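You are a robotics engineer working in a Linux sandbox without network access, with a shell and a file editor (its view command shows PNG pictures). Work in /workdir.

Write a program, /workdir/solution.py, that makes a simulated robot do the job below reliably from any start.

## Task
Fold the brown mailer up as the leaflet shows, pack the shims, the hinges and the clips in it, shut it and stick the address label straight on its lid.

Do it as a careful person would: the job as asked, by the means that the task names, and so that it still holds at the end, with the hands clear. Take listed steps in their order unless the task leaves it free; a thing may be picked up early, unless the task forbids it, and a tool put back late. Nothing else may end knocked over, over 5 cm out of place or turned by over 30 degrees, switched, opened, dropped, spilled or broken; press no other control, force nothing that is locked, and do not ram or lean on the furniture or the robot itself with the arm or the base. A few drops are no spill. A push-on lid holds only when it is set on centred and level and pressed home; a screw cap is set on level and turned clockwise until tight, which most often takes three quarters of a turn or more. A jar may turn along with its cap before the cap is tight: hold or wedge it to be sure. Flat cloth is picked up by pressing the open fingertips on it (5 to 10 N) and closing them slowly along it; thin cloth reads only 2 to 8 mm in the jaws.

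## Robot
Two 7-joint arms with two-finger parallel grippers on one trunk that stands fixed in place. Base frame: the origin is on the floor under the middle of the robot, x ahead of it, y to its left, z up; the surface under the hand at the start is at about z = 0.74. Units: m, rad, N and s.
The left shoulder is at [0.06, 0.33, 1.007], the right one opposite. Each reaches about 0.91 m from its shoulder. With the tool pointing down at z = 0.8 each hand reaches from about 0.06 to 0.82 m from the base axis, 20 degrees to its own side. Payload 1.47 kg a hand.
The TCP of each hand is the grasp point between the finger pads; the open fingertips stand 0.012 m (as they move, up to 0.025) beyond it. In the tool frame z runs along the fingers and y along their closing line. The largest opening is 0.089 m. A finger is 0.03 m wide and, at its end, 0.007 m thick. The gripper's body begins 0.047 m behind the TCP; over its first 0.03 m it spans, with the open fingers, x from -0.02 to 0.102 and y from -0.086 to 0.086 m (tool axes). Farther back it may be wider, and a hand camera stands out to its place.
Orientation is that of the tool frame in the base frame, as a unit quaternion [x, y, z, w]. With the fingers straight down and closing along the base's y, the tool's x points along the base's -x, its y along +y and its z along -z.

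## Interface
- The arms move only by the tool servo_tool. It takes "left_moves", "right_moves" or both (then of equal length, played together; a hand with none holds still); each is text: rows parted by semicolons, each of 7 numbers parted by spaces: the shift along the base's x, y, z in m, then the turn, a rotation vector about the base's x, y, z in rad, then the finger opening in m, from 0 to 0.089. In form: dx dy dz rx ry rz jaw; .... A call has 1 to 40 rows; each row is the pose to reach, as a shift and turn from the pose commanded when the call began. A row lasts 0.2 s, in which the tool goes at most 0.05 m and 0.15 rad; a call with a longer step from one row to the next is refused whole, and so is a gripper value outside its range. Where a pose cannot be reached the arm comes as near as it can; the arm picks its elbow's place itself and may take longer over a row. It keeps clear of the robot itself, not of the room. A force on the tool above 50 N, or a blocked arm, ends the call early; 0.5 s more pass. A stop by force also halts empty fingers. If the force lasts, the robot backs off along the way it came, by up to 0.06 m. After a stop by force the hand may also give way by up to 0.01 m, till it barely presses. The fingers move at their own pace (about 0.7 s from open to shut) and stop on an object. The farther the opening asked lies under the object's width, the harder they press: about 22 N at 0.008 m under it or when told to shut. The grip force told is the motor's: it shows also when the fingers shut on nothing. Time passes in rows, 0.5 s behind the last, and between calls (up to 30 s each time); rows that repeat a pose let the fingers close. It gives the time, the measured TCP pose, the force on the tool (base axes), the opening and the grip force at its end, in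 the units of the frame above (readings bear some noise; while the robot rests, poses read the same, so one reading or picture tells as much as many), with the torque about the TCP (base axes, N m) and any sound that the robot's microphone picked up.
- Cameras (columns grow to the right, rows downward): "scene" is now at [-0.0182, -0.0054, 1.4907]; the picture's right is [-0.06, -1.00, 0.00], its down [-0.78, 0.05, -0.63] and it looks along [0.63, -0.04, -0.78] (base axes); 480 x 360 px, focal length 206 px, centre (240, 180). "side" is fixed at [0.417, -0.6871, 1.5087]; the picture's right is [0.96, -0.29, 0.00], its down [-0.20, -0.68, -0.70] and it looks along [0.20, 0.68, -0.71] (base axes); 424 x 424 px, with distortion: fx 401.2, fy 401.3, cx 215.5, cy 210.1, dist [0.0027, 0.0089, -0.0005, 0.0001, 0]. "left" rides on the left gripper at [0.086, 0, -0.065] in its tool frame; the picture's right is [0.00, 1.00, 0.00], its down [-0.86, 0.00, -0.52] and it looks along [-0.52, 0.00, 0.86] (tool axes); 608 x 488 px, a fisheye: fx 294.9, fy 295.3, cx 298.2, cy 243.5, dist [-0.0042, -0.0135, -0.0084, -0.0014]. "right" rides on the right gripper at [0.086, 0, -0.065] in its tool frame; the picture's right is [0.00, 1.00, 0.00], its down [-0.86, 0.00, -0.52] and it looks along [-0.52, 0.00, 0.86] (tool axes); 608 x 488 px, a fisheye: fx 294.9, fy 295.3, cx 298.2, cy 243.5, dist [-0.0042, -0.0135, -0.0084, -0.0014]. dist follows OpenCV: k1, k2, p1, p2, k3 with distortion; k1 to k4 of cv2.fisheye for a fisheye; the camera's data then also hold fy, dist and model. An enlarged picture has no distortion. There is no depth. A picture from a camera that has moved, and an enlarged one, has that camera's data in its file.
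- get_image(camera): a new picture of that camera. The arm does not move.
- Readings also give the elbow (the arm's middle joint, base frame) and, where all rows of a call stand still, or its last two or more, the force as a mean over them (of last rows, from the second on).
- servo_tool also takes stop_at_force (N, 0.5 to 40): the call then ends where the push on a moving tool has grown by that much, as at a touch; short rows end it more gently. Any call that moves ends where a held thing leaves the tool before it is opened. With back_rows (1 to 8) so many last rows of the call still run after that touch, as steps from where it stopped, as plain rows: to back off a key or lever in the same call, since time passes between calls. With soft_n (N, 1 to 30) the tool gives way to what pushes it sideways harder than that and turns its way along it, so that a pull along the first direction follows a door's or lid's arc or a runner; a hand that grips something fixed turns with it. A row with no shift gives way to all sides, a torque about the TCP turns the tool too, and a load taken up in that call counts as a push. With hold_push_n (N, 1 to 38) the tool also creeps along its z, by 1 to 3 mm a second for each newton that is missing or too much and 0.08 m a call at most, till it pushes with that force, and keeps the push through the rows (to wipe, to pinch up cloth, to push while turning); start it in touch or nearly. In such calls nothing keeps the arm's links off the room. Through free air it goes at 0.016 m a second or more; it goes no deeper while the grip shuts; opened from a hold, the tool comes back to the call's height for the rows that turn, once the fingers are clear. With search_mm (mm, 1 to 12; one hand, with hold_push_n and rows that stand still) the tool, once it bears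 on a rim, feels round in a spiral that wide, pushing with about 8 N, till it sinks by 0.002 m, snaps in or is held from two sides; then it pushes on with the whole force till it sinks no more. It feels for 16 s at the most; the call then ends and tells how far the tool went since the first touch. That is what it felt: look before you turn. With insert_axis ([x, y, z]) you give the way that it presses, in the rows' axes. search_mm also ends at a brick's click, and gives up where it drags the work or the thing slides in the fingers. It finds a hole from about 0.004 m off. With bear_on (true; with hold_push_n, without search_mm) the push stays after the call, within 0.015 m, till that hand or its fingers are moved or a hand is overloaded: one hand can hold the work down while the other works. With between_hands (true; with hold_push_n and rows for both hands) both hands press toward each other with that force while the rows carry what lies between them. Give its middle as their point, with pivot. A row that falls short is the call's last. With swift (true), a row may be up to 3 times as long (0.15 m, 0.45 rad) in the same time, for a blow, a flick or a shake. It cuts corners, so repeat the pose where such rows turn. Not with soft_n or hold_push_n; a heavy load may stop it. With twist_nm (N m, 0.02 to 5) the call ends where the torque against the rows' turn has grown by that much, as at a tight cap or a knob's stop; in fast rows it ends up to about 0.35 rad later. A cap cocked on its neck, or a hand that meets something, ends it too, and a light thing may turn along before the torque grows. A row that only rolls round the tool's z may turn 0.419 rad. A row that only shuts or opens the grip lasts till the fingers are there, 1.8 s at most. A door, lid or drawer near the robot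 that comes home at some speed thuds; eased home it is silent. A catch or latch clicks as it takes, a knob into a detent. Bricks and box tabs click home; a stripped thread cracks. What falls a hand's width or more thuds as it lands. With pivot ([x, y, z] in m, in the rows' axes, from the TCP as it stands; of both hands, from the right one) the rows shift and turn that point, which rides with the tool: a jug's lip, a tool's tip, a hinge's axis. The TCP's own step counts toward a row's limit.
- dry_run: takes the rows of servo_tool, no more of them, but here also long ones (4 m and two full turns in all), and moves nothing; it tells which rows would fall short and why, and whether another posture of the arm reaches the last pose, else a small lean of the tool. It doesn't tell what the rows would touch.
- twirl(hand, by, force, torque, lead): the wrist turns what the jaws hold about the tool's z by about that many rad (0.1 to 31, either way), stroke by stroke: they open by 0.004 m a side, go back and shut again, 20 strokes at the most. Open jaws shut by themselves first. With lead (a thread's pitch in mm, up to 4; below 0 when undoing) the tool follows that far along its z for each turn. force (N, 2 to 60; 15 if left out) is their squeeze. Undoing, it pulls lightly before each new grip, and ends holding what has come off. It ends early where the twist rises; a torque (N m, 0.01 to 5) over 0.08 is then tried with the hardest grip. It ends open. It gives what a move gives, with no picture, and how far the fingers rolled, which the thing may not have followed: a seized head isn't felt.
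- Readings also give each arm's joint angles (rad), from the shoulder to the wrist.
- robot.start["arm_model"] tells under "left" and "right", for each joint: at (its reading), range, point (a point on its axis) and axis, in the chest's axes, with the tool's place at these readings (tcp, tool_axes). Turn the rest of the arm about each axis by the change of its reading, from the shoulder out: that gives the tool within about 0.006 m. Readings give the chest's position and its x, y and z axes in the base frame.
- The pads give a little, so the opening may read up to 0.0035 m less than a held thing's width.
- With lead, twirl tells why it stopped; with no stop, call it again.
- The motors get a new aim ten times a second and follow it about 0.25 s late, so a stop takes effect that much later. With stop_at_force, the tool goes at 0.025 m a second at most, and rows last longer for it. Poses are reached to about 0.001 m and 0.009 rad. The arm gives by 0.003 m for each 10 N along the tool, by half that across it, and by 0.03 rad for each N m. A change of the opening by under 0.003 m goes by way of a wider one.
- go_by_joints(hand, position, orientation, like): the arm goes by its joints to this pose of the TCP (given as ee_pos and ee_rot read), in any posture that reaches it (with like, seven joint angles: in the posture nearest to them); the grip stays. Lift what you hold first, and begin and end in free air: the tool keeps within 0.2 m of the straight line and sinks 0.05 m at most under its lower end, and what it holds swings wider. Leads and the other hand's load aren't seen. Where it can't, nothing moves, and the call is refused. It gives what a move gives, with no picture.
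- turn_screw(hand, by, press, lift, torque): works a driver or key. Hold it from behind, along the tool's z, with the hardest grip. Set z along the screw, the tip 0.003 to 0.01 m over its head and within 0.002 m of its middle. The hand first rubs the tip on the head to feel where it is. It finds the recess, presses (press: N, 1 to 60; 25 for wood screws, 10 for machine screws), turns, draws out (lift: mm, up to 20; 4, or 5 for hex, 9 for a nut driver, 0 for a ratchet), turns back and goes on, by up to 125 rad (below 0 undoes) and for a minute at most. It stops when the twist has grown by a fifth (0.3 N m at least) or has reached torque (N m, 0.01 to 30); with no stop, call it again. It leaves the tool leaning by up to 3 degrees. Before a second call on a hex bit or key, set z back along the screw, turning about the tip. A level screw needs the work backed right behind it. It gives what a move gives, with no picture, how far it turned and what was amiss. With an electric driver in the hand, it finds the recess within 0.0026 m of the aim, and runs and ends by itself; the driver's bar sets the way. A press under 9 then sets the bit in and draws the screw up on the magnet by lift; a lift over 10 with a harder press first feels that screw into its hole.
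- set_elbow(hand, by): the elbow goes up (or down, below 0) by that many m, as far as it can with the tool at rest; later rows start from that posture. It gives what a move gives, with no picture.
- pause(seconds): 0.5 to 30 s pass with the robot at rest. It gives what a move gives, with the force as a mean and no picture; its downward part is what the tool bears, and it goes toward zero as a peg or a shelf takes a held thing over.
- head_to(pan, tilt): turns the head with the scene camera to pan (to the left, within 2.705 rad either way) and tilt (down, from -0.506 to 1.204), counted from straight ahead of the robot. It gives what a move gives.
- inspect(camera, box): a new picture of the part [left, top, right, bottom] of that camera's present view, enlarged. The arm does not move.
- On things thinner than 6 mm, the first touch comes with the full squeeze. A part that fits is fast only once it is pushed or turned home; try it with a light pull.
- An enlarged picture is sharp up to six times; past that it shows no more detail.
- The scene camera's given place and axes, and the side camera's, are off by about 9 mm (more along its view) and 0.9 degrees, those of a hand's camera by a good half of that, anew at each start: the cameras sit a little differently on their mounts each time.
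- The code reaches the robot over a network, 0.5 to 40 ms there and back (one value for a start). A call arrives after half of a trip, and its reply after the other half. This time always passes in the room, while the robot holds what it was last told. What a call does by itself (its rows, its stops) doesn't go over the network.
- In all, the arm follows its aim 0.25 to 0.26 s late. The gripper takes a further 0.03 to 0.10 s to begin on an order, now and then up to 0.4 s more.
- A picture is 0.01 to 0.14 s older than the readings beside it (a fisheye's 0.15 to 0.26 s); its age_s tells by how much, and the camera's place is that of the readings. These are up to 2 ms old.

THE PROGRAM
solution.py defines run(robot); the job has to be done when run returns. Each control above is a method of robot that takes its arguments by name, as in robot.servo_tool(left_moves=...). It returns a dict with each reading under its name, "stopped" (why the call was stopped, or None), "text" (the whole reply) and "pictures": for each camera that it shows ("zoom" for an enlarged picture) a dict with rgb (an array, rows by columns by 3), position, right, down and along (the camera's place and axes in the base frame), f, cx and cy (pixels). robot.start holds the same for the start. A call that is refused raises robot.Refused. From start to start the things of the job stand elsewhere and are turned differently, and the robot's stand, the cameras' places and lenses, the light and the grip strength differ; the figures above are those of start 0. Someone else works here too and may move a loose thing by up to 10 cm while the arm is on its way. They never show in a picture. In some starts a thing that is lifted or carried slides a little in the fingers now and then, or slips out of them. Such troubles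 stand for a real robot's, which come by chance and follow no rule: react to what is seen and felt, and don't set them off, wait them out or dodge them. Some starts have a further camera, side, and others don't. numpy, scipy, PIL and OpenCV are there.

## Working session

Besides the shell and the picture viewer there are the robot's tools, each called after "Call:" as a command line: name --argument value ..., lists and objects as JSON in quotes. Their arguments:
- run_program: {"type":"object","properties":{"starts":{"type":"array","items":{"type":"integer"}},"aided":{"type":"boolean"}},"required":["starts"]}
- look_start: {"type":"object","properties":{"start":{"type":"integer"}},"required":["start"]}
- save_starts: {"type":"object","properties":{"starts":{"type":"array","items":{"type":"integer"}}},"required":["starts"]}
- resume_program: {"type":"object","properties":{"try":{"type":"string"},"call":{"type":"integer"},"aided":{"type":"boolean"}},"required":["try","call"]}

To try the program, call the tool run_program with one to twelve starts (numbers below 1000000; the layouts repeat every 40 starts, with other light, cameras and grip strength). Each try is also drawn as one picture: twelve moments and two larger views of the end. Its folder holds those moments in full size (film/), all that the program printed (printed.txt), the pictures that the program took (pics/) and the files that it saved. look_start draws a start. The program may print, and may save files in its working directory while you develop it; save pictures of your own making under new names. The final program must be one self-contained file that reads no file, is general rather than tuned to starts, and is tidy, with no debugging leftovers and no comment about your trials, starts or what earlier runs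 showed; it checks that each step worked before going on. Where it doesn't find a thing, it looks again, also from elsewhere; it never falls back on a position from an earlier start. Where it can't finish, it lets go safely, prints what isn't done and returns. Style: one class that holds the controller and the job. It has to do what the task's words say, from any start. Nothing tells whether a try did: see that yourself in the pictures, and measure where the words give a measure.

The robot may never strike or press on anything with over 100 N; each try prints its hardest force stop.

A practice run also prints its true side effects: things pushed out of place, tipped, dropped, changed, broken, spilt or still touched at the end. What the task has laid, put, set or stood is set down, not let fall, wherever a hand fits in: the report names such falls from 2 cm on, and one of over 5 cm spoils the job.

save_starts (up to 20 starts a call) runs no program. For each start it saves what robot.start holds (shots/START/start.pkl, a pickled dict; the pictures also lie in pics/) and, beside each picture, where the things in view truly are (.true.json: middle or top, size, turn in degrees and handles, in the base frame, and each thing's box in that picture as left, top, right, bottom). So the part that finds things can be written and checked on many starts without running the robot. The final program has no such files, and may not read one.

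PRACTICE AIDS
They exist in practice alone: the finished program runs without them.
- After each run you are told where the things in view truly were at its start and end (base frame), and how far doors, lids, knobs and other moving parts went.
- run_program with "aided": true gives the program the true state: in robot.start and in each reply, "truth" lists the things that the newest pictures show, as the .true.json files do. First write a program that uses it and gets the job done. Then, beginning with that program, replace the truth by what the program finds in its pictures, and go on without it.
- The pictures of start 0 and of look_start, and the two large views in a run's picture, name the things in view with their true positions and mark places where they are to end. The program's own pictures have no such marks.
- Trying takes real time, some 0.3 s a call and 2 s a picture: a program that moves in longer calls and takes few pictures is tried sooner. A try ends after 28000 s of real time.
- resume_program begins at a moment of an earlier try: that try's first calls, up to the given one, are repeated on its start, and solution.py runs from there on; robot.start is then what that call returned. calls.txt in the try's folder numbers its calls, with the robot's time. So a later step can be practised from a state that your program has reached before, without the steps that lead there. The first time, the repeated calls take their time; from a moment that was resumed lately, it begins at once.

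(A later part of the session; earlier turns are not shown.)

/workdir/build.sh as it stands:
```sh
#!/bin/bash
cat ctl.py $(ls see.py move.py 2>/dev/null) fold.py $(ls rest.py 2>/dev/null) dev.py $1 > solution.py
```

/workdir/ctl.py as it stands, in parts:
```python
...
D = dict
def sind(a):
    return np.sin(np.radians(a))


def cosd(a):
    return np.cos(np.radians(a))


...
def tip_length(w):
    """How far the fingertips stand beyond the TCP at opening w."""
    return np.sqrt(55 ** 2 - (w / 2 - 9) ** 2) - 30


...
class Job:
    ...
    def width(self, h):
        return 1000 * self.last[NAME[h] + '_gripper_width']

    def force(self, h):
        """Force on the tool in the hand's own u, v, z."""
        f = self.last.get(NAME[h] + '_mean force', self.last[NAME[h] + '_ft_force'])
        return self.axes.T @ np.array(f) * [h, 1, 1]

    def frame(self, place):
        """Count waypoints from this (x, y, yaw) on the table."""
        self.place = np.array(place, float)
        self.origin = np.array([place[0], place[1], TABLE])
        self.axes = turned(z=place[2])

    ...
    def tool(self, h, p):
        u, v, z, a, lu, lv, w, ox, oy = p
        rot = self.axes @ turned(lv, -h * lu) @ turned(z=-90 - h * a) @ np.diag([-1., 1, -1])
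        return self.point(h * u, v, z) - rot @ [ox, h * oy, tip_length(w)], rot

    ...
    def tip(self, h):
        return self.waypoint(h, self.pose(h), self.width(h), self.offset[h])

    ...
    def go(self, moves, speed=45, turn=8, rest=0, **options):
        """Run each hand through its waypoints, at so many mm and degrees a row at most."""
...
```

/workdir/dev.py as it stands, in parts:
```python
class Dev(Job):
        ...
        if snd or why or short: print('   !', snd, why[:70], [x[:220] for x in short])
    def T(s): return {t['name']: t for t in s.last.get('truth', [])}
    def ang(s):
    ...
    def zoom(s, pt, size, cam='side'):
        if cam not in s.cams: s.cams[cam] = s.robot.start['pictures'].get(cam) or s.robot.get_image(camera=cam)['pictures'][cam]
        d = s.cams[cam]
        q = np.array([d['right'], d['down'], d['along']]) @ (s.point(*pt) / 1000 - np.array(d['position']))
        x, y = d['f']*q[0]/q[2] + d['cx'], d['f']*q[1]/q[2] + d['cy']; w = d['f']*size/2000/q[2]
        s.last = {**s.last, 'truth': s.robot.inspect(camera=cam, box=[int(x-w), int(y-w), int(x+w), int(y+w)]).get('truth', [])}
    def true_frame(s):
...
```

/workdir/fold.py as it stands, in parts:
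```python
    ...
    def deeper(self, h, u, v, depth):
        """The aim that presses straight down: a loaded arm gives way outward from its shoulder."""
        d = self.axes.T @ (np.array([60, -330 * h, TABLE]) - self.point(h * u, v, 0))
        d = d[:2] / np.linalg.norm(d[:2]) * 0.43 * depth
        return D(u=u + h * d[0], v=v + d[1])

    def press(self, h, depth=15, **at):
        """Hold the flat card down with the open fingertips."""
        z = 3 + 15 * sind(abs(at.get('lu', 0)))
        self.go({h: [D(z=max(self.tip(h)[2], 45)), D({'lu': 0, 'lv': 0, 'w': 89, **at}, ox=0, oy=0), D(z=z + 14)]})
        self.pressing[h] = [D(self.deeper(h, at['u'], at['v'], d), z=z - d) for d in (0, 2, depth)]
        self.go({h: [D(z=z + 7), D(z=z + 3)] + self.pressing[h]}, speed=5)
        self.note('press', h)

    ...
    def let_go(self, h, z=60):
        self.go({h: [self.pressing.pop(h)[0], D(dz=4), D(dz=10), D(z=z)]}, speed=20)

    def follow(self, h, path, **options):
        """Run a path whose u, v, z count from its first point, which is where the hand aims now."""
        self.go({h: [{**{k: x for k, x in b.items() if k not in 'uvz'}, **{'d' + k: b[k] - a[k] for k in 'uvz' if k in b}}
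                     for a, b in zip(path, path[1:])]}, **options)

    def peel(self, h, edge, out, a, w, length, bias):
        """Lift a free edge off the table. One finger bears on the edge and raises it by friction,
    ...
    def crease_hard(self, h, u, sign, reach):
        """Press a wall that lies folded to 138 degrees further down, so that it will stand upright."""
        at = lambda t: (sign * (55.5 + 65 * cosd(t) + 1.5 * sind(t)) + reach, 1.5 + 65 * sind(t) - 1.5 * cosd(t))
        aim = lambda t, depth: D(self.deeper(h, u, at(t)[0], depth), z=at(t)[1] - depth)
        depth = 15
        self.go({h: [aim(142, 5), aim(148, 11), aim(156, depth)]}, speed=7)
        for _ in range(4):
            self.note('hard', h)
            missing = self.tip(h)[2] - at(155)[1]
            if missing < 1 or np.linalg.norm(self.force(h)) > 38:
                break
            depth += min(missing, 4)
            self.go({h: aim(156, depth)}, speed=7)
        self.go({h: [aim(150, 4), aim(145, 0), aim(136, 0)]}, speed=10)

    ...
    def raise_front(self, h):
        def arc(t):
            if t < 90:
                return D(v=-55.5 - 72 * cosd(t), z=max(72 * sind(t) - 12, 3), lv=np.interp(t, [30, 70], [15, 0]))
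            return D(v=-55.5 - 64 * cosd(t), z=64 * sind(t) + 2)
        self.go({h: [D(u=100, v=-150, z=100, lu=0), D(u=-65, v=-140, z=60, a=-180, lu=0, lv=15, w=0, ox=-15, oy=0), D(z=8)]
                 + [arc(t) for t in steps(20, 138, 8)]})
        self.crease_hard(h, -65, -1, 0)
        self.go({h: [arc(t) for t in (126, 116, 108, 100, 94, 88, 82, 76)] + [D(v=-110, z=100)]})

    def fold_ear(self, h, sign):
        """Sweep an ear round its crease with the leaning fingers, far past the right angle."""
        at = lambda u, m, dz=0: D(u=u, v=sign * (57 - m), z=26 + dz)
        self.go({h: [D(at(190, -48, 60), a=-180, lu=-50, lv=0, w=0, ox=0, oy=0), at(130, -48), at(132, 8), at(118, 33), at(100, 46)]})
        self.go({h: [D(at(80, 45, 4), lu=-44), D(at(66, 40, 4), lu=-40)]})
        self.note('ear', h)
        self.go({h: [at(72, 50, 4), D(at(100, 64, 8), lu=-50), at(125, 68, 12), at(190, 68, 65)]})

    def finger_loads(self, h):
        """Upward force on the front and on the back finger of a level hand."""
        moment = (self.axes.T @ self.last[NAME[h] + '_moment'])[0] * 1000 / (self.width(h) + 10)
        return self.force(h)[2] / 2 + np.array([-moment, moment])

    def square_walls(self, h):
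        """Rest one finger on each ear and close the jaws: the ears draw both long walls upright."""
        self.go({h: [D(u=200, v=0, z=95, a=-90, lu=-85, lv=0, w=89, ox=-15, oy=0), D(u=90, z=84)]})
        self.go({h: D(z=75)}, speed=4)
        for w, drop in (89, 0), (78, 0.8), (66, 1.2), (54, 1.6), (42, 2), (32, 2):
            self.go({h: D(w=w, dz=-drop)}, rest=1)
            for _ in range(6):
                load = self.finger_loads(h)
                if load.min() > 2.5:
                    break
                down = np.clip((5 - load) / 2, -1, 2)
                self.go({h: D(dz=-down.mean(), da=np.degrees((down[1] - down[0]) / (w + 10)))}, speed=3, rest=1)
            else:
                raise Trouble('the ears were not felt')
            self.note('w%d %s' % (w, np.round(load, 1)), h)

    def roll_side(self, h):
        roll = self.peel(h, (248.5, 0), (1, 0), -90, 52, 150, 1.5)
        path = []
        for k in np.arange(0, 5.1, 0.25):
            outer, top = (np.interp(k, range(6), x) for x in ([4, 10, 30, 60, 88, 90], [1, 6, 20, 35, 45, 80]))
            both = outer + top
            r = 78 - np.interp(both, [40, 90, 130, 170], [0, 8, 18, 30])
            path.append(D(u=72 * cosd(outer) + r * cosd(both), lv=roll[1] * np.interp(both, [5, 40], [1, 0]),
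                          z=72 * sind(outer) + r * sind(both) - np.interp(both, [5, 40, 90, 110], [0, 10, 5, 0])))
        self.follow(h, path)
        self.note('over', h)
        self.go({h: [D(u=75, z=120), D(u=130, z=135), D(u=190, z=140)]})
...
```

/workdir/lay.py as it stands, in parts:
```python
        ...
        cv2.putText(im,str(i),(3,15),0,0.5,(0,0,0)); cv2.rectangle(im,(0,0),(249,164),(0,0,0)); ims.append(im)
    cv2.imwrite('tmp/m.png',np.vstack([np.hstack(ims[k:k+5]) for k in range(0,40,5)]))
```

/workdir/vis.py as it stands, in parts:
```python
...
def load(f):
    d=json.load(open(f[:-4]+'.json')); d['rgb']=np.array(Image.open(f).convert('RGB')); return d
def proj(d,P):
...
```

Call:
resume_program --try "039_start0" --call 89 --aided true

```text
start 0: the program ran to its end; ended at 203 s after 34 calls; force stops 0; side effects: parcel left front ear is still touched; parcel right back ear is still touched; parcel left back ear is still touched; picture: runs/041_start0/film.png
truly, at the start (base frame, m): brown mailer middle [0.518, -0.03, 0.741], turned -86.0 degrees; shims middle [0.638, 0.327, 0.748], turned 102.0 degrees; brown mailer inside top [0.522, -0.029, 0.743], turned -86.0 degrees; hinges middle [0.754, 0.154, 0.748], turned -61.0 degrees; clips middle [0.505, 0.257, 0.748], turned -161.0 degrees; address label middle [0.646, -0.402, 0.815], turned -117.0 degrees; brown mailer left inner wall middle [0.501, 0.182, 0.741], turned to 0.0 degrees (shut 90.0, open 0.0); brown mailer left wall top middle [0.504, 0.144, 0.741], turned to 0.0 degrees (shut 90.0, open 0.0); brown mailer left outer wall middle [0.507, 0.104, 0.741], turned to -0.0 degrees (shut 90.0, open 0.0); brown mailer left front ear middle [0.419, 0.083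, 0.741], turned to -0.0 degrees (shut 90.0, open 0.0); brown mailer right front ear middle [0.437, -0.156, 0.741], turned to -0.0 degrees (shut 90.0, open 0.0); brown mailer left back ear middle [0.598, 0.096, 0.741], turned to 0.0 degrees (shut 90.0, open 0.0); brown mailer right outer wall middle [0.528, -0.164, 0.741], turned to -0.0 degrees (shut 90.0, open 0.0); brown mailer right wall top middle [0.531, -0.203, 0.741], turned to 0.0 degrees (shut 90.0, open 0.0); brown mailer front wall middle [0.427, -0.037, 0.741], turned to 0.0 degrees (shut 90.0, open 0.0); brown mailer right inner wall middle [0.534, -0.242, 0.741], turned to 0.0 degrees (shut 90.0, open 0.0)
truly, at the end (base frame, m): brown mailer middle [0.5, 0.029, 0.741], turned -91.0 degrees; shims middle [0.619, 0.471, 0.748], turned 180.0 degrees; brown mailer inside top [0.504, 0.029, 0.743], turned -91.0 degrees; hinges middle [0.638, 0.371, 0.748], turned 0.0 degrees; clips middle [0.47, 0.47, 0.748], turned -178.0 degrees; address label middle [0.646, -0.402, 0.815], turned -117.0 degrees; brown mailer right front ear middle [0.466, -0.069, 0.776], turned to 81.5 degrees (shut 90.0, open 0.0); brown mailer right back ear middle [0.532, -0.061, 0.778], turned to 104.2 degrees (shut 90.0, open 0.0); brown mailer left front ear middle [0.469, 0.134, 0.776], turned to 68.1 degrees (shut 90.0, open 0.0); brown mailer left back ear middle [0.54, 0.136, 0.778], turned to 56.7 degrees (shut 90.0, open 0.0); brown mailer right outer wall middle [0.496, -0.103, 0.755], turned to 22.0 degrees (shut 90.0, open 0.0); brown mailer left outer wall middle [0.503, 0.163, 0.742], turned to 0.5 degrees (shut 90.0, open 0.0); brown mailer left lid wing middle [0.568, 0.141, 0.866], turned to 0.9 degrees (shut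 90.0, open 0.0); brown mailer right wall top middle [0.495, -0.139, 0.771], turned to 28.9 degrees (shut 90.0, open 0.0); brown mailer right lid wing middle [0.563, -0.087, 0.866], turned to 0.4 degrees (shut 90.0, open 0.0); brown mailer left wall top middle [0.504, 0.202, 0.742], turned to -0.4 degrees (shut 90.0, open 0.0)
truly, parts that move: brown mailer left inner wall turns from 90 (shut) to 0 (open) degrees: 0 at the start, 0 to 0.6 on the way, 0.3 at the end; brown mailer left wall top turns from 90 (shut) to 0 (open) degrees: 0 at the start, -0.6 to 0 on the way, -0.4 at the end; brown mailer left outer wall turns from 90 (shut) to 0 (open) degrees: -0 at the start, -0 to 1.4 on the way, 0.5 at the end; brown mailer left front ear turns from 90 (shut) to 0 (open) degrees: -0 at the start, -0 to 73.6 on the way, 68.1 at the end; brown mailer right front ear turns from 90 (shut) to 0 (open) degrees: -0 at the start, -0 to 105.9 on the way, 81.5 at the end; brown mailer left back ear turns from 90 (shut) to 0 (open) degrees: 0 at the start, 0 to 61.2 on the way, 56.7 at the end; brown mailer right outer wall turns from 90 (shut) to 0 (open) degrees: -0 at the start, -0 to 43.4 on the way, 22 at the end; brown mailer right wall top turns from 90 (shut) to 0 (open) degrees: 0 at the start, 0 to 29.6 on the way, 28.9 at the end
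    [-0.  0.] [ 75.6 -89.9]
    [-0.6  0.5] [ 73.4 -90.1]
    [0.7 0.5] [ 71.7 -89.9]
    [ 4.3 -0.1] [ 71.2 -89.7]
    [4.2 2.5] [ 70.8 -89.1]
w89 [4.2 2.5] t184 l 89.1 0.1 70.8 -89 -85 0 F[2, 0, 7] J[0.4, 0.7, -2.2] b(-0,0 y-0 t0) LFE=72 LBE=60 B=72 F=69 Rin=9
    [4.4 1.9] [ 70.6 -89.2]
    [1.5 4.6] [ 70.4 -88.8]
    [6.2 3.1] [ 70.2 -89.4]
w78 [6.2 3.1] t187 l 88.5 0.1 70.2 -89 -85 -0 F[0, 1, 9] J[0.4, 0.7, -2.2] b(-0,0 y-0 t0) LFE=72 LBE=61 B=75 F=74 Rin=9
    [6.3 3.3] [ 68.5 -89.2]
w66 [6.3 3.3] t188 l 88.5 0.9 68.5 -89 -85 0 F[1, 1, 10] J[0.4, 0.7, -2.2] b(-0,0 y-0 t0) LFE=73 LBE=60 B=80 F=80 Rin=8
    [7.8 1.3] [ 66.8 -89.2]
    [2.6 8.2] [ 66.7 -87.6]
w54 [2.6 8.2] t190 l 88.7 0.1 66.7 -88 -85 -0 F[0, -1, 11] J[0.4, 0.7, -2.2] b(-0,0 y-0 t1) LFE=73 LBE=60 B=84 F=83 Rin=8
    [1.7 6.7] [ 64.2 -87. ]
    [4.9 3.8] [ 63.9 -89.8]
w42 [4.9 3.8] t192 l 88.7 0.8 63.9 -90 -85 0 F[0, 1, 9] J[0.4, 0.7, -2.2] b(-0,0 y-0 t1) LBE=60 LFE=71 B=87 F=86 Rin=8
    [4.7 1.3] [ 60.8 -89.4]
    [5.3 3.3] [ 60.4 -87.5]
w32 [5.3 3.3] t194 l 88.5 0.4 60.4 -88 -85 0 F[1, 0, 9] J[0.4, 0.7, -2.2] b(-0,0 y-0 t0) LFE=70 LBE=59 F=89 B=84 Rin=8
a t198 r 53.6 0.8 80.0 -180 -18 -0 F[1, 0, 2] J[-0.8, 0.7, -2.1] b(-0,0 y-0 t0) LFE=70 LBE=59 RBE=72 RFE=71 Rou=11 Rto=29
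roll w48.3 t199 r 56.1 1.8 55.1 -180 -8 -0 F[0, -1, 4] J[-0.9, 0.9, -2.0] b(-0,0 y1 t0) RBE=99 RFE=95 LBE=58 LFE=69 Rou=22 Rto=29
roll w43.0 t201 r 62.2 1.9 39.4 -180 -0 0 F[0, 0, 3] J[-0.9, 1.0, -2.0] b(-0,0 y1 t0) RFE=106 RBE=110 LBE=56 LFE=68 Rou=22 Rto=29
roll w29.3 t202 r 76.9 0.6 37.8 -180 -0 -0 F[0, -2, 5] J[-0.9, 1.0, -2.0] b(-0,0 y1 t0) RFE=82 RBE=107 LFE=68 LBE=57 Rou=22 Rto=29
roll w29.3 t203 r 90.1 0.3 37.6 -180 -0 -0 F[-1, -4, 6] J[-0.9, 1.0, -2.0] b(-0,1 y1 t0) RFE=82 RBE=104 LFE=68 LBE=57 Rou=22 Rto=29
```

```bash
cd /workdir && cp fold.py tmp/fold_drag.py
python3 - <<'EOF'
s=open('fold.py').read()
a=s.index("    def fold_ear(")
s=s[:a]+'''    def fold_ear(self, h, sign):
        """Sweep an ear round its crease with the leaning fingers, almost flat onto its wall."""
        at = lambda u, m, z, lean: D(u=u, v=sign * (57 - m), z=z, lu=-lean)
        self.go({h: [D(at(190, -48, 85, 50), a=-180, lv=0, w=0, ox=0, oy=0), at(130, -48, 26, 50), at(132, 8, 26, 50),
                     at(118, 33, 24, 50), at(100, 44, 20, 50), at(78, 45, 16, 42), at(58, 42, 12, 32)]})
        self.note('ear', h)
        self.go({h: [at(48, 36, 10, 25), at(44, 27, 10, 22)]})
        self.note('ear', h)
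        self.go({h: [at(48, 38, 11, 25), at(60, 43, 14, 32), at(78, 44, 18, 42), at(100, 42, 22, 50), at(118, 42, 26, 50), at(190, 42, 85, 50)]})
        self.note('ear rest')

    def square_walls(self, h):
        """Pinch the tips of both ears and push them down to the floor: that draws both long walls upright."""
        self.go({h: [D(u=190, v=0, z=100, lu=0), D(a=-180, lv=0, w=70, ox=0, oy=0), D(u=100), D(z=22)]})
        self.note('around', h)
        self.go({h: [D(u=95, w=30), D(w=0)]}, rest=2)
        self.note('pinch %.1f' % self.width(h), h)
        for z in (16, 10, 6, 2):
            self.go({h: D(z=z)}, speed=4)
            self.note('down', h)

    def raise_side(self, h):
        """Swing a side up and over, turning the hand on the way so that its jaws straddle the wall."""
        roll = self.peel(h, (248.5, 0), (1, 0), -90, 52, 150, 1.5)
        def at(k):
            outer, top = (np.interp(k, range(5), x) for x in ([4, 10, 30, 60, 88], [1, 6, 20, 35, 45]))
            both = outer + top
            r = 78 - np.interp(both, [40, 90, 130], [0, 8, 18])
            return D(u=72 * cosd(outer) + r * cosd(both), lv=roll[1] * np.interp(both, [5, 40], [1, 0]),
                     z=72 * sind(outer) + r * sind(both) - np.interp(both, [5, 40, 90, 110], [0, 10, 5, 0]))
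        self.follow(h, [at(k) for k in np.arange(0, 2.1, 0.25)])
        self.note('up', h)
        path = []
        for t in np.linspace(0, 1, 7)[1:]:
            way, w = at(2 + 2 * t), 52 + 23 * t
            path.append(D(way, u=way['u'] + 98.3, v=29 * (1 - t), a=-90 - 90 * t, lu=-18 * t, w=w, ox=15 * (1 - t), oy=w / 2 + 3.3 * (1 + t)))
        self.go({h: path})
        self.note('turned', h)
        self.go({h: D(u=54, z=84, w=58, lu=-18, oy=29)})
        self.note('over', h)

    def roll_in(self, h):
        at = lambda u, z, w, lean: D(u=u, z=z, w=w, lu=-lean, oy=w / 2)
        for way in [at(56, 52, 46, 8), at(62, 36, 39, 0), at(78, 32, 22, 0), at(89, 30, 11, 0), at(94, 30, 0, 0)]:
            self.go({h: way}, rest=1)
            self.note('roll w%.1f' % self.width(h), h)
'''
open('fold.py','w').write(s)
EOF
cat > e2.py <<'EOF'
def run(robot):
    s=Dev(robot); s.true_frame(); s.pressing[R]=[D(s.deeper(R,203,0,d),z=5.6-d) for d in (0,2,15)]
    n=s.note
    def note(t,h=None):
        if t not in ('touch','hard','press','yaw'): s.zoom((0,0,50),400)
        n(t,h)
    s.note=note
    s.raise_front(L); s.note('front'); s.fold_ear(L,-1); s.fold_ear(L,1)
    s.let_go(R,100); s.note('free'); s.true_frame()
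    s.go({L:[D(u=220,v=0,z=100,lu=0),D(a=-90)]})
    s.press(L,u=203,v=0,a=-90,lu=-10)
    s.go({R:[D(u=270,v=0,z=110),D(a=-90,lu=-20)]})
    s.fold_ear(R,-1); s.fold_ear(R,1)
EOF
./build.sh e2.py; sed -n 38,50p runs/037_start0/calls.txt | tr '\n' ';'
```

```text
38 67.0 s servo_tool;39 69.1 s servo_tool;40 71.5 s servo_tool;41 73.8 s servo_tool;42 78.8 s servo_tool;43 80.5 s servo_tool;44 81.2 s servo_tool;45 82.0 s servo_tool;46 83.7 s servo_tool;47 88.4 s servo_tool;48 88.4 s get_image;49 88.4 s inspect;50 93.6 s servo_tool;
```

```bash
cd /workdir && sed -i 's/self.go({h: \[D(u=100, v=-150, z=100, lu=0), /self.go({h: [D(u=200, v=-30, z=130, a=-120, lu=-30), D(u=100, v=-150, z=100, a=-165, lu=0), /' fold.py && ./build.sh e2.py
```

```text
(no output)
```

Call:
resume_program --try "037_start0" --call 49 --aided true

```text
start 0: the program ran to its end; ended at 151 s after 40 calls; force stops 1, the hardest at 50 N; side effects: parcel left roll is still touched; parcel left inner is still touched; picture: runs/042_start0/film.png
truly, at the start (base frame, m): brown mailer middle [0.518, -0.03, 0.741], turned -86.0 degrees; shims middle [0.638, 0.327, 0.748], turned 102.0 degrees; brown mailer inside top [0.522, -0.029, 0.743], turned -86.0 degrees; hinges middle [0.754, 0.154, 0.748], turned -61.0 degrees; clips middle [0.505, 0.257, 0.748], turned -161.0 degrees; address label middle [0.646, -0.402, 0.815], turned -117.0 degrees; brown mailer left inner wall middle [0.501, 0.182, 0.741], turned to 0.0 degrees (shut 90.0, open 0.0); brown mailer left wall top middle [0.504, 0.144, 0.741], turned to 0.0 degrees (shut 90.0, open 0.0); brown mailer left outer wall middle [0.507, 0.104, 0.741], turned to -0.0 degrees (shut 90.0, open 0.0); brown mailer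 left front ear middle [0.419, 0.083, 0.741], turned to -0.0 degrees (shut 90.0, open 0.0); brown mailer right front ear middle [0.437, -0.156, 0.741], turned to -0.0 degrees (shut 90.0, open 0.0); brown mailer left back ear middle [0.598, 0.096, 0.741], turned to 0.0 degrees (shut 90.0, open 0.0); brown mailer right outer wall middle [0.528, -0.164, 0.741], turned to -0.0 degrees (shut 90.0, open 0.0); brown mailer right wall top middle [0.531, -0.203, 0.741], turned to 0.0 degrees (shut 90.0, open 0.0); brown mailer front wall middle [0.427, -0.037, 0.741], turned to 0.0 degrees (shut 90.0, open 0.0); brown mailer right inner wall middle [0.534, -0.242, 0.741], turned to 0.0 degrees (shut 90.0, open 0.0)
truly, at the end (base frame, m): brown mailer middle [0.455, 0.072, 0.742], turned -100.0 degrees; shims middle [0.619, 0.471, 0.748], turned 180.0 degrees; brown mailer inside top [0.459, 0.071, 0.743], turned -100.0 degrees; hinges middle [0.638, 0.371, 0.748], turned 0.0 degrees; clips middle [0.47, 0.47, 0.748], turned -178.0 degrees; address label middle [0.646, -0.402, 0.815], turned -117.0 degrees; brown mailer left wall top middle [0.485, 0.243, 0.741], turned to -0.8 degrees (shut 90.0, open 0.0); brown mailer left outer wall middle [0.478, 0.204, 0.741], turned to -0.0 degrees (shut 90.0, open 0.0); brown mailer left inner wall middle [0.491, 0.281, 0.741], turned to 0.9 degrees (shut 90.0, open 0.0); brown mailer left back ear middle [0.513, 0.166, 0.781], turned to 71.1 degrees (shut 90.0, open 0.0); brown mailer left front ear middle [0.427, 0.181, 0.782], turned to 71.7 degrees (shut 90.0, open 0.0); brown mailer right inner wall middle [0.419, -0.138, 0.743], turned to 0.9 degrees (shut 90.0, open 0.0); brown mailer right lid wing middle [0.53, -0.055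, 0.861], turned to -22.7 degrees (shut 90.0, open 0.0); brown mailer left lid wing middle [0.542, 0.166, 0.867], turned to 38.6 degrees (shut 90.0, open 0.0); brown mailer right wall top middle [0.426, -0.1, 0.742], turned to 0.9 degrees (shut 90.0, open 0.0); brown mailer right back ear middle [0.482, -0.047, 0.779], turned to 45.4 degrees (shut 90.0, open 0.0)
truly, parts that move: brown mailer left inner wall turns from 90 (shut) to 0 (open) degrees: 0 at the start, 0 to 1.3 on the way, 0.9 at the end; brown mailer left wall top turns from 90 (shut) to 0 (open) degrees: 0 at the start, -1.2 to 0.8 on the way, -0.8 at the end; brown mailer left outer wall turns from 90 (shut) to 0 (open) degrees: -0 at the start, -0.7 to 2.3 on the way, -0 at the end; brown mailer left front ear turns from 90 (shut) to 0 (open) degrees: -0 at the start, -17.8 to 170.3 on the way, 71.7 at the end; brown mailer right front ear turns from 90 (shut) to 0 (open) degrees: -0 at the start, -17.8 to 169.1 on the way, 86.6 at the end; brown mailer left back ear turns from 90 (shut) to 0 (open) degrees: 0 at the start, -27.4 to 149 on the way, 71.1 at the end; brown mailer right outer wall turns from 90 (shut) to 0 (open) degrees: -0 at the start, -3.5 to 2.4 on the way, -2.8 at the end; brown mailer right wall top turns from 90 (shut) to 0 (open) degrees: 0 at the start, -0.6 to 1.1 on the way, 0.9 at the end
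hard t98 l -67.4 -0.2 36.0 -180 -1 1 F[6, -16, 35] J[0.1, 0.7, -2.5] b(1,5 y-1 t0) RFE=-18 F=147 RBE=-12 B=80 LFE=-18
front t102  b(1,4 y-1 t0) RBE=-12 RFE=-8 F=78 B=80 LFE=-8
ear t106 l 57.5 -14.1 11.1 -180 -32 -0 F[0, 1, -1] J[-0.8, 0.4, -2.4] b(1,3 y-1 t0) LFE=150 F=77 LBE=-12 B=79 RBE=-12
ear t107 l 43.9 -30.3 10.5 -180 -22 0 F[0, 0, 1] J[-0.8, 0.5, -2.2] b(1,2 y-1 t0) LFE=170 F=72 RBE=-12 B=79 RFE=-8 LBE=-12
ear rest t110  b(1,2 y-1 t0) RBE=-12 RFE=-8 LFE=86
ear t112 l 61.1 18.1 13.0 -179 -34 0 F[6, 1, 1] J[-0.8, 0.5, -2.4] b(4,5 y-2 t2) LBE=136 LFE=86 B=73 RBE=-12 F=78
ear t113 l 44.5 28.8 9.7 -180 -22 -0 F[2, -2, 0] J[-0.9, 0.6, -2.3] b(4,7 y-2 t2) LBE=149 LFE=87 B=60 F=78 RBE=-7 RFE=-8
ear rest t116  b(3,5 y-2 t0) RBE=-8 RFE=-8 LBE=71 LFE=72
free t119  b(2,-7 y-2 t0) LBE=71 RBE=-8 RFE=-8 LFE=72
press t127 l 202.7 -0.1 4.7 -90 -10 0 F[0, -1, 31] J[-0.6, 0.5, -1.0] b(-0,0 y0 t0) LFE=72 LBE=71 RBE=-8 RFE=-8
ear t138 r 59.3 -13.5 12.8 -180 -32 -0 F[1, 0, 0] J[-0.6, 0.2, -2.4] b(-0,1 y0 t0) RFE=147 F=78 RBE=-8 LFE=72 B=57
ear t139 r 43.9 -30.0 9.3 -180 -22 0 F[1, 2, -1] J[-0.6, 0.3, -2.2] b(-0,1 y0 t0) RFE=169 F=73 LFE=72 LBE=71 B=57 RBE=-8
ear rest t142  b(-0,1 y0 t0) LFE=72 LBE=71 RFE=87 RBE=-8
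   ! [] stopped in row 8 (left hand): the force on the tool passed its limit a []
press again t146 l 204.4 0.1 4.4 -90 -9 0 F[1, -2, 34] J[-0.6, 0.6, -1.0] b(-19,-33 y-8 t0) RBE=-8 LBE=71 LFE=72 Lliwi=50
ear t148 r 74.4 23.4 13.1 -179 -33 1 F[27, 0, 7] J[-0.7, 0.3, -2.3] b(-32,-28 y-7 t2) RBE=80 Rou=-4 LBE=71 LFE=72 Rliwi=-51 RFE=87
ear t149 r 63.3 42.3 13.1 -178 -23 2 F[29, 4, 9] J[-0.7, 0.5, -2.2] b(-42,-18 y-3 t2) RBE=91 Rou=-3 LBE=71 LFE=72 Rliwi=-47 RFE=87
ear rest t151  b(-44,-34 y-8 t0) LBE=71 LFE=72 Rliwi=-23 Lliwi=39 RBE=45
```

```bash
cd /workdir && python3 - <<'EOF'
s=open('fold.py').read()
a=s.index("    def fold_ear("); b=s.index("    def square_walls(")
s=s[:a]+'''    def fold_ear(self, h, sign):
        """Sweep an ear round its crease with the leaning fingers, almost flat onto its wall."""
        at = lambda u, m, z, lean: D(u=u, v=sign * (57 - m), z=z, lu=-lean, lv=8 * (sign > 0 and m > 20))
        self.go({h: [D(at(195, -58, 70, 56), a=-180, w=0, ox=0, oy=0), at(130, -58, 25, 56), at(132, 8, 25, 56), at(118, 30, 25, 50),
                     at(110, 37, 25, 18), at(90, 38, 11, 18), at(56, 38, 9, 18), at(44, 27, 9, 18)]})
        self.note('ear', h)
        self.go({h: [at(50, 37, 9, 18), at(90, 38, 10, 18), at(116, 38, 12, 22), at(195, 38, 70, 50)]})
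        self.note('ear rest')

'''+s[b:]
s=s.replace("self.crease_hard(h, -65, -1, 0)","self.crease_hard(h, -65, -1, -6)")
s=s.replace('''        self.go({h: [self.pressing.pop(h)[0], D(dz=4), D(dz=10), D(z=z)]}, speed=20)''','''        del self.pressing[h]
        at = self.tip(h)
        self.go({h: [D(u=at[0], v=at[1], z=at[2] + 1), D(dz=4), D(dz=10), D(z=z)]}, speed=20)''')
s=s.replace("            if missing < 1 or np.linalg.norm(self.force(h)) > 38:","            if missing < 1 or np.linalg.norm(self.force(h)) > 34:")
open('fold.py','w').write(s)
EOF
cat > e2.py <<'EOF'
def run(robot):
    s=Dev(robot); s.true_frame(); s.pressing[R]=[D(s.deeper(R,203,0,d),z=5.6-d) for d in (0,2,15)]
    n=s.note
    def note(t,h=None):
        if t not in ('touch','hard','press','yaw'): s.zoom((0,0,50),400)
        n(t,h)
    s.note=note
    s.raise_front(L); s.note('front'); s.fold_ear(L,-1); s.fold_ear(L,1)
    s.let_go(R,100); s.note('free'); s.true_frame()
    s.go({L:[D(u=220,v=0,z=100,lu=0,lv=0),D(a=-90)]})
    s.press(L,u=203,v=0,a=-90,lu=-10)
    s.go({R:[D(u=270,v=0,z=110),D(a=-90,lu=-20)]})
    s.fold_ear(R,-1); s.fold_ear(R,1)
EOF
./build.sh e2.py
```

```text
(no output)
```

Call:
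resume_program --try "037_start0" --call 49 --aided true

```text
start 0: the program ran to its end; ended at 147 s after 30 calls; force stops 0; side effects: parcel left inner is still touched; picture: runs/043_start0/film.png
truly, at the start (base frame, m): brown mailer middle [0.518, -0.03, 0.741], turned -86.0 degrees; shims middle [0.638, 0.327, 0.748], turned 102.0 degrees; brown mailer inside top [0.522, -0.029, 0.743], turned -86.0 degrees; hinges middle [0.754, 0.154, 0.748], turned -61.0 degrees; clips middle [0.505, 0.257, 0.748], turned -161.0 degrees; address label middle [0.646, -0.402, 0.815], turned -117.0 degrees; brown mailer left inner wall middle [0.501, 0.182, 0.741], turned to 0.0 degrees (shut 90.0, open 0.0); brown mailer left wall top middle [0.504, 0.144, 0.741], turned to 0.0 degrees (shut 90.0, open 0.0); brown mailer left outer wall middle [0.507, 0.104, 0.741], turned to -0.0 degrees (shut 90.0, open 0.0); brown mailer left front ear middle [0.419, 0.083, 0.741], turned to -0.0 degrees (shut 90.0, open 0.0); brown mailer right front ear middle [0.437, -0.156, 0.741], turned to -0.0 degrees (shut 90.0, open 0.0); brown mailer left back ear middle [0.598, 0.096, 0.741], turned to 0.0 degrees (shut 90.0, open 0.0); brown mailer right outer wall middle [0.528, -0.164, 0.741], turned to -0.0 degrees (shut 90.0, open 0.0); brown mailer right wall top middle [0.531, -0.203, 0.741], turned to 0.0 degrees (shut 90.0, open 0.0); brown mailer front wall middle [0.427, -0.037, 0.741], turned to 0.0 degrees (shut 90.0, open 0.0); brown mailer right inner wall middle [0.534, -0.242, 0.741], turned to 0.0 degrees (shut 90.0, open 0.0)
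truly, at the end (base frame, m): brown mailer middle [0.512, 0.03, 0.742], turned -90.0 degrees; shims middle [0.619, 0.471, 0.748], turned 180.0 degrees; brown mailer inside top [0.516, 0.03, 0.743], turned -90.0 degrees; hinges middle [0.638, 0.371, 0.748], turned 0.0 degrees; clips middle [0.47, 0.47, 0.748], turned -178.0 degrees; address label middle [0.646, -0.402, 0.815], turned -117.0 degrees; brown mailer left inner wall middle [0.513, 0.243, 0.741], turned to 0.6 degrees (shut 90.0, open 0.0); brown mailer left wall top middle [0.513, 0.204, 0.741], turned to -0.6 degrees (shut 90.0, open 0.0); brown mailer left outer wall middle [0.513, 0.164, 0.742], turned to -0.0 degrees (shut 90.0, open 0.0); brown mailer right inner wall middle [0.512, -0.183, 0.742], turned to 0.2 degrees (shut 90.0, open 0.0); brown mailer right wall top middle [0.512, -0.144, 0.742], turned to 0.0 degrees (shut 90.0, open 0.0); brown mailer left front ear middle [0.464, 0.135, 0.782], turned to 67.3 degrees (shut 90.0, open 0.0); brown mailer left back ear middle [0.562, 0.134, 0.783], turned to 68.1 degrees (shut 90.0, open 0.0); brown mailer right outer wall middle [0.512, -0.105, 0.742], turned to 0.0 degrees (shut 90.0, open 0.0); brown mailer right front ear middle [0.464, -0.075, 0.782], turned to 66.7 degrees (shut 90.0, open 0.0); brown mailer right back ear middle [0.562, -0.074, 0.783], turned to 69.6 degrees (shut 90.0, open 0.0)
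truly, parts that move: brown mailer left inner wall turns from 90 (shut) to 0 (open) degrees: 0 at the start, 0 to 0.6 on the way, 0.6 at the end; brown mailer left wall top turns from 90 (shut) to 0 (open) degrees: 0 at the start, -0.6 to 0.4 on the way, -0.6 at the end; brown mailer left outer wall turns from 90 (shut) to 0 (open) degrees: -0 at the start, -0 to 0.2 on the way, -0 at the end; brown mailer left front ear turns from 90 (shut) to 0 (open) degrees: -0 at the start, -22.9 to 170 on the way, 67.3 at the end; brown mailer right front ear turns from 90 (shut) to 0 (open) degrees: -0 at the start, -22.9 to 168.6 on the way, 66.7 at the end; brown mailer left back ear turns from 90 (shut) to 0 (open) degrees: 0 at the start, -12 to 136.6 on the way, 68.1 at the end; brown mailer right outer wall turns from 90 (shut) to 0 (open) degrees: -0 at the start, -0.7 to 0.1 on the way, 0 at the end; brown mailer right wall top turns from 90 (shut) to 0 (open) degrees: 0 at the start, -0.6 to 0 on the way, 0 at the end
hard t98 l -67.1 -4.3 35.1 -180 -1 1 F[5, -11, 30] J[0.1, 0.7, -2.5] b(1,3 y-1 t0) RFE=-15 F=146 RBE=-12 B=80 LFE=-15
hard t98 l -67.4 -3.2 33.2 -180 -1 2 F[4, -8, 33] J[0.1, 0.7, -2.5] b(1,3 y-1 t0) RFE=-23 F=148 RBE=-12 B=80 LFE=-23
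front t103  b(1,3 y-1 t0) RBE=-12 RFE=-10 F=80 B=80 LFE=-10
ear t108 l 43.0 -29.2 7.6 -180 -18 -0 F[0, 1, 0] J[-1.0, 0.6, -2.0] b(1,2 y-1 t0) LFE=170 F=78 B=80 RBE=-12 RFE=-10 LBE=-12
ear rest t110  b(1,2 y-1 t0) RBE=-12 RFE=-10 LFE=86 LBE=-12
ear t114 l 42.8 29.7 9.3 -180 -18 8 F[0, -2, 0] J[-1.2, 0.6, -2.0] b(8,10 y-4 t0) LBE=137 LFE=101 B=58 F=77 RBE=-11 RFE=-10
ear rest t116  b(8,10 y-3 t0) RBE=-10 RFE=-10 LFE=67 LBE=68
free t118  b(9,3 y-4 t0) RBE=-10 RFE=-10 LFE=67 LBE=68
press t127 l 203.1 -0.1 5.2 -90 -10 0 F[1, 1, 26] J[-0.7, 0.6, -1.0] b(-0,-0 y-0 t0) LFE=67 LBE=68 RBE=-10 RFE=-10
ear t139 r 44.0 -29.3 9.9 -180 -18 -0 F[0, 0, 0] J[-0.7, 0.4, -2.1] b(-0,1 y-0 t0) RFE=169 F=77 LFE=67 B=60 LBE=68 RBE=-9
ear rest t141  b(-0,1 y-0 t0) LFE=67 LBE=68 RFE=86 RBE=-9
ear t145 r 44.4 30.8 7.3 -180 -18 7 F[1, 0, 0] J[-1.0, 0.4, -1.9] b(-11,13 y4 t0) RBE=139 RFE=104 B=66 F=78 LFE=67 LBE=68
ear rest t147  b(-11,13 y4 t0) LFE=67 LBE=68 RFE=67 RBE=70
```

```bash
cd /workdir && cat vis.py | head -40; cat runs/038_start0/pics/123_zoom.json; grep -n "roll w39" runs/038_start0/printed.txt
```

```text
import numpy as np, cv2, json
from PIL import Image
def load(f):
    d=json.load(open(f[:-4]+'.json')); d['rgb']=np.array(Image.open(f).convert('RGB')); return d
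def proj(d,P):
    R=np.array([d['right'],d['down'],d['along']]); q=(P-np.array(d['position']))@R.T
    x,y=q[...,0]/q[...,2],q[...,1]/q[...,2]
    m=d.get('model')
    if m=='fisheye':
        r=np.hypot(q[...,0],q[...,1])+1e-12; t=np.arctan2(r,q[...,2]); k=d['dist']
        td=t*(1+k[0]*t**2+k[1]*t**4+k[2]*t**6+k[3]*t**8); x=q[...,0]/r*td; y=q[...,1]/r*td
    elif m=='radial':
        k1,k2,p1,p2,k3=d['dist']; r2=x*x+y*y; g=1+k1*r2+k2*r2**2+k3*r2**3
        x,y=x*g+2*p1*x*y+p2*(r2+2*x*x),y*g+p1*(r2+2*y*y)+2*p2*x*y
    return np.stack([d['f']*x+d['cx'],d.get('fy',d['f'])*y+d['cy']],-1)
def rect(d,c,yaw,ur,vr,s,z=0.743):
    u,v=np.meshgrid(np.arange(ur[0],ur[1],1/s),np.arange(vr[1],vr[0],-1/s))
    P=np.stack([c[0]+(u*np.cos(yaw)-v*np.sin(yaw))/1000,c[1]+(u*np.sin(yaw)+v*np.cos(yaw))/1000,0*u+z],-1)
    m=proj(d,P).astype(np.float32)-0.5
    return cv2.remap(d['rgb'],m[...,0],m[...,1],cv2.INTER_CUBIC)
{"position": [0.417, -0.6871, 1.5087], "right": [0.958, -0.2868, 0.0], "down": [-0.2035, -0.6797, -0.7046], "along": [0.2021, 0.675, -0.7096], "f": 1233.3, "cx": 351.8, "cy": 138.3, "age_s": 0.026}9:roll w39.6 t173 r 61.3 0.9 37.2 -180 -0 0 F[-1, 1, 4] J[-0.9, 1.0, -2.0] b(0,0 y0 t0) Rin=86 Rto=57 Rou=89 RBE=90 RFE=90 B=69 F=68
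```

```bash
cd /workdir && cat > tmp/g.py <<'EOF'
import sys; sys.path.insert(0,'.')
from vis import *
exec(open('ctl.py').read())
from PIL import Image
def view(f,place,h,p,plane,off):
    J=Job.__new__(Job); J.frame(place); pos,rot=J.tool(h,p); d=load(f)
    a,b=np.meshgrid(np.arange(-110,110,.4),np.arange(220,-20,-.4)); tip=pos+rot[:,2]*tip_length(p[6])
    e=(0,1) if plane=='x' else (1,0)
    P=tip+a[...,None]*rot[:,e[0]]+off*rot[:,e[1]]-b[...,None]*rot[:,2]
    m=proj(d,P/1000).astype(np.float32)-.5; im=cv2.remap(d['rgb'],m[...,0],m[...,1],cv2.INTER_CUBIC)
    im=(255*(im/255.)**.6).astype(np.uint8)
    for x in range(-100,101,20):
        X=int((x+110)/.4); cv2.line(im,(X,0),(X,8),(255,0,0)); cv2.putText(im,str(x),(X-12,20),0,.35,(255,0,0))
        for z in range(0,220,20): cv2.circle(im,(X,int((220-z)/.4)),1,(255,0,0),-1)
    for z in range(0,220,20): cv2.putText(im,str(z),(0,int((220-z)/.4)),0,.35,(255,0,0))
    return im
pl=(499,28,-92)
A=view('runs/038_start0/pics/123_zoom.png',pl,R,np.array([61.3,.9,37.2,-180,0,0,39.6,0,19.8]),'x',-15)
B=view('runs/038_start0/pics/109_zoom.png',pl,R,np.array([50.4,-28.3,80.7,-91,0,0,52,15,-29.3]),'y',-50)
C=view('runs/038_start0/pics/109_zoom.png',pl,R,np.array([50.4,-28.3,80.7,-91,0,0,52,15,-29.3]),'y',0)
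Image.fromarray(np.hstack([A,B,C])).save('tmp/m.png')
EOF
python3 tmp/g.py
```

```text
(no output)
```

View /workdir/tmp/m.png

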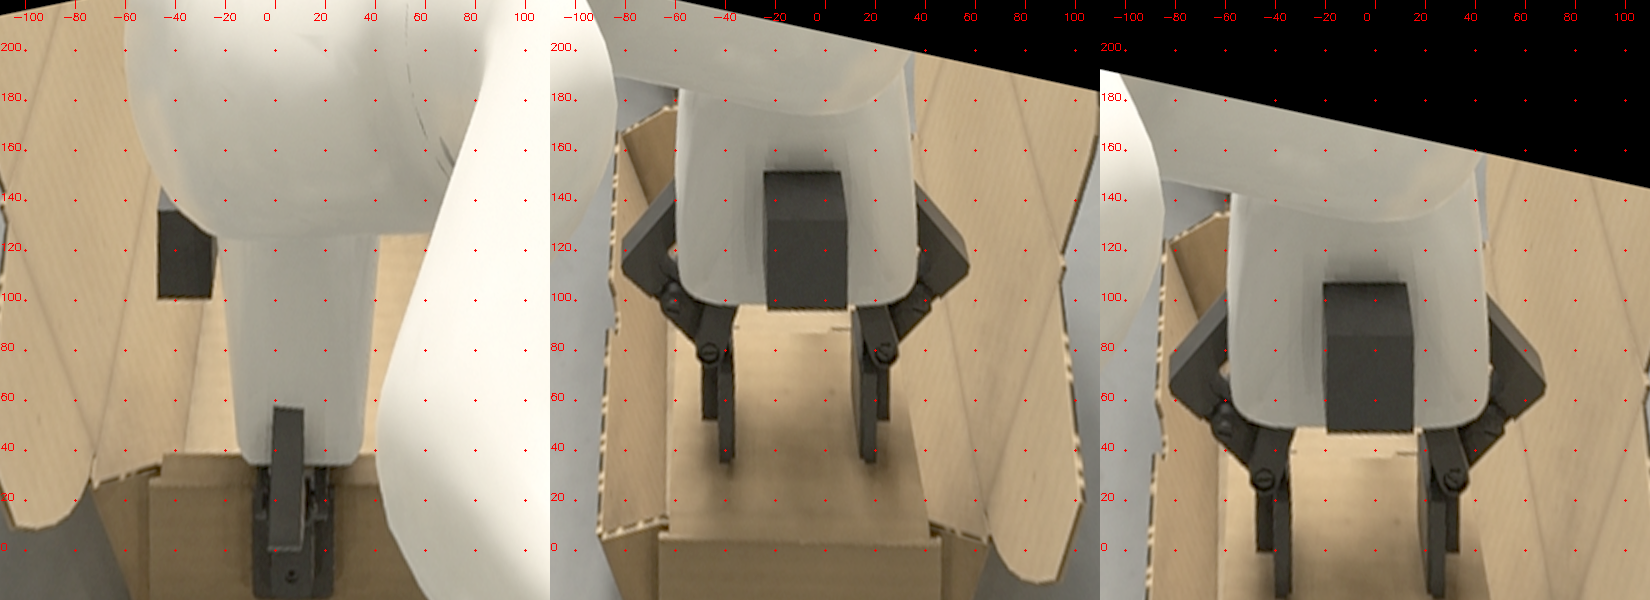

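```bash
cd /workdir
python3 - <<'EOF'
s=open('fold.py').read()
a=s.index("    def fold_ear("); b=s.index("    def square_walls(")
s=s[:a]+'''    def fold_back_ear(self, h):
        """Sweep the ear round its crease from under the lid's wing, almost flat onto its wall."""
        at = lambda u, v, z, out, fore: D(u=u, v=v, z=z, lu=-out, lv=fore)
        self.go({h: [D(at(200, 115, 90, 66, 0), a=-90, w=0, ox=15, oy=0), at(125, 115, 42, 66, 0), at(125, 48, 42, 66, 0), at(113, 26, 40, 62, 0),
                     at(104, 20, 26, 5, 20), at(85, 19, 11, 0, 23), at(56, 22, 9, 0, 23), at(40, 38, 9, 0, 23)]})
        self.note('ear', h)
        self.go({h: [at(46, 26, 9, 0, 23), at(60, 19, 9, 0, 23), at(88, 17, 10, 0, 23), at(114, 17, 12, 5, 23), at(160, 10, 90, 5, 10)]})
        self.note('ear rest')

    def fold_front_ear(self, h):
        at = lambda u, v, z, out: D(u=u, v=v, z=z, lu=-out)
        self.go({h: [D(at(150, -110, 90, 25), a=-180, lv=0, w=0, ox=0, oy=0), at(130, -108, 25, 25), at(132, -49, 25, 25), at(118, -27, 25, 22),
                     at(108, -20, 22, 18), at(90, -19, 11, 18), at(56, -19, 9, 18), at(44, -30, 9, 18)]})
        self.note('ear', h)
        self.go({h: [at(50, -20, 9, 18), at(90, -19, 10, 18), at(116, -19, 12, 18), at(170, -19, 80, 18)]})
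        self.note('ear rest')

'''+s[b:]
s=s.replace("[D(u=200, v=-30, z=130, a=-120, lu=-30), D(u=100, v=-150, z=100, a=-165, lu=0), ","[D(u=130, v=-140, z=100, a=-150, lu=0), ")
open('fold.py','w').write(s)
s=open('dev.py').read()
s=s.replace("    def T(s):","""    stepping = False
    def go(s, moves, **k):
        if s.stepping and len(moves) == 1 and isinstance(list(moves.values())[0], list):
            h = list(moves)[0]
            for w in moves[h]:
                Job.go(s, {h: w}, **k)
                if s.stepping == 2: s.zoom((0,0,50),400)
                Dev.note(s, '  .', h)
        else: Job.go(s, moves, **k)
    def T(s):""")
open('dev.py','w').write(s)
EOF
cat > e2.py <<'EOF'
def run(robot):
    s=Dev(robot); s.true_frame(); s.pressing[R]=[D(s.deeper(R,203,0,d),z=5.6-d) for d in (0,2,15)]
    s.stepping=2
    s.fold_back_ear(L)
EOF
./build.sh e2.py
```

```text
(no output)
```

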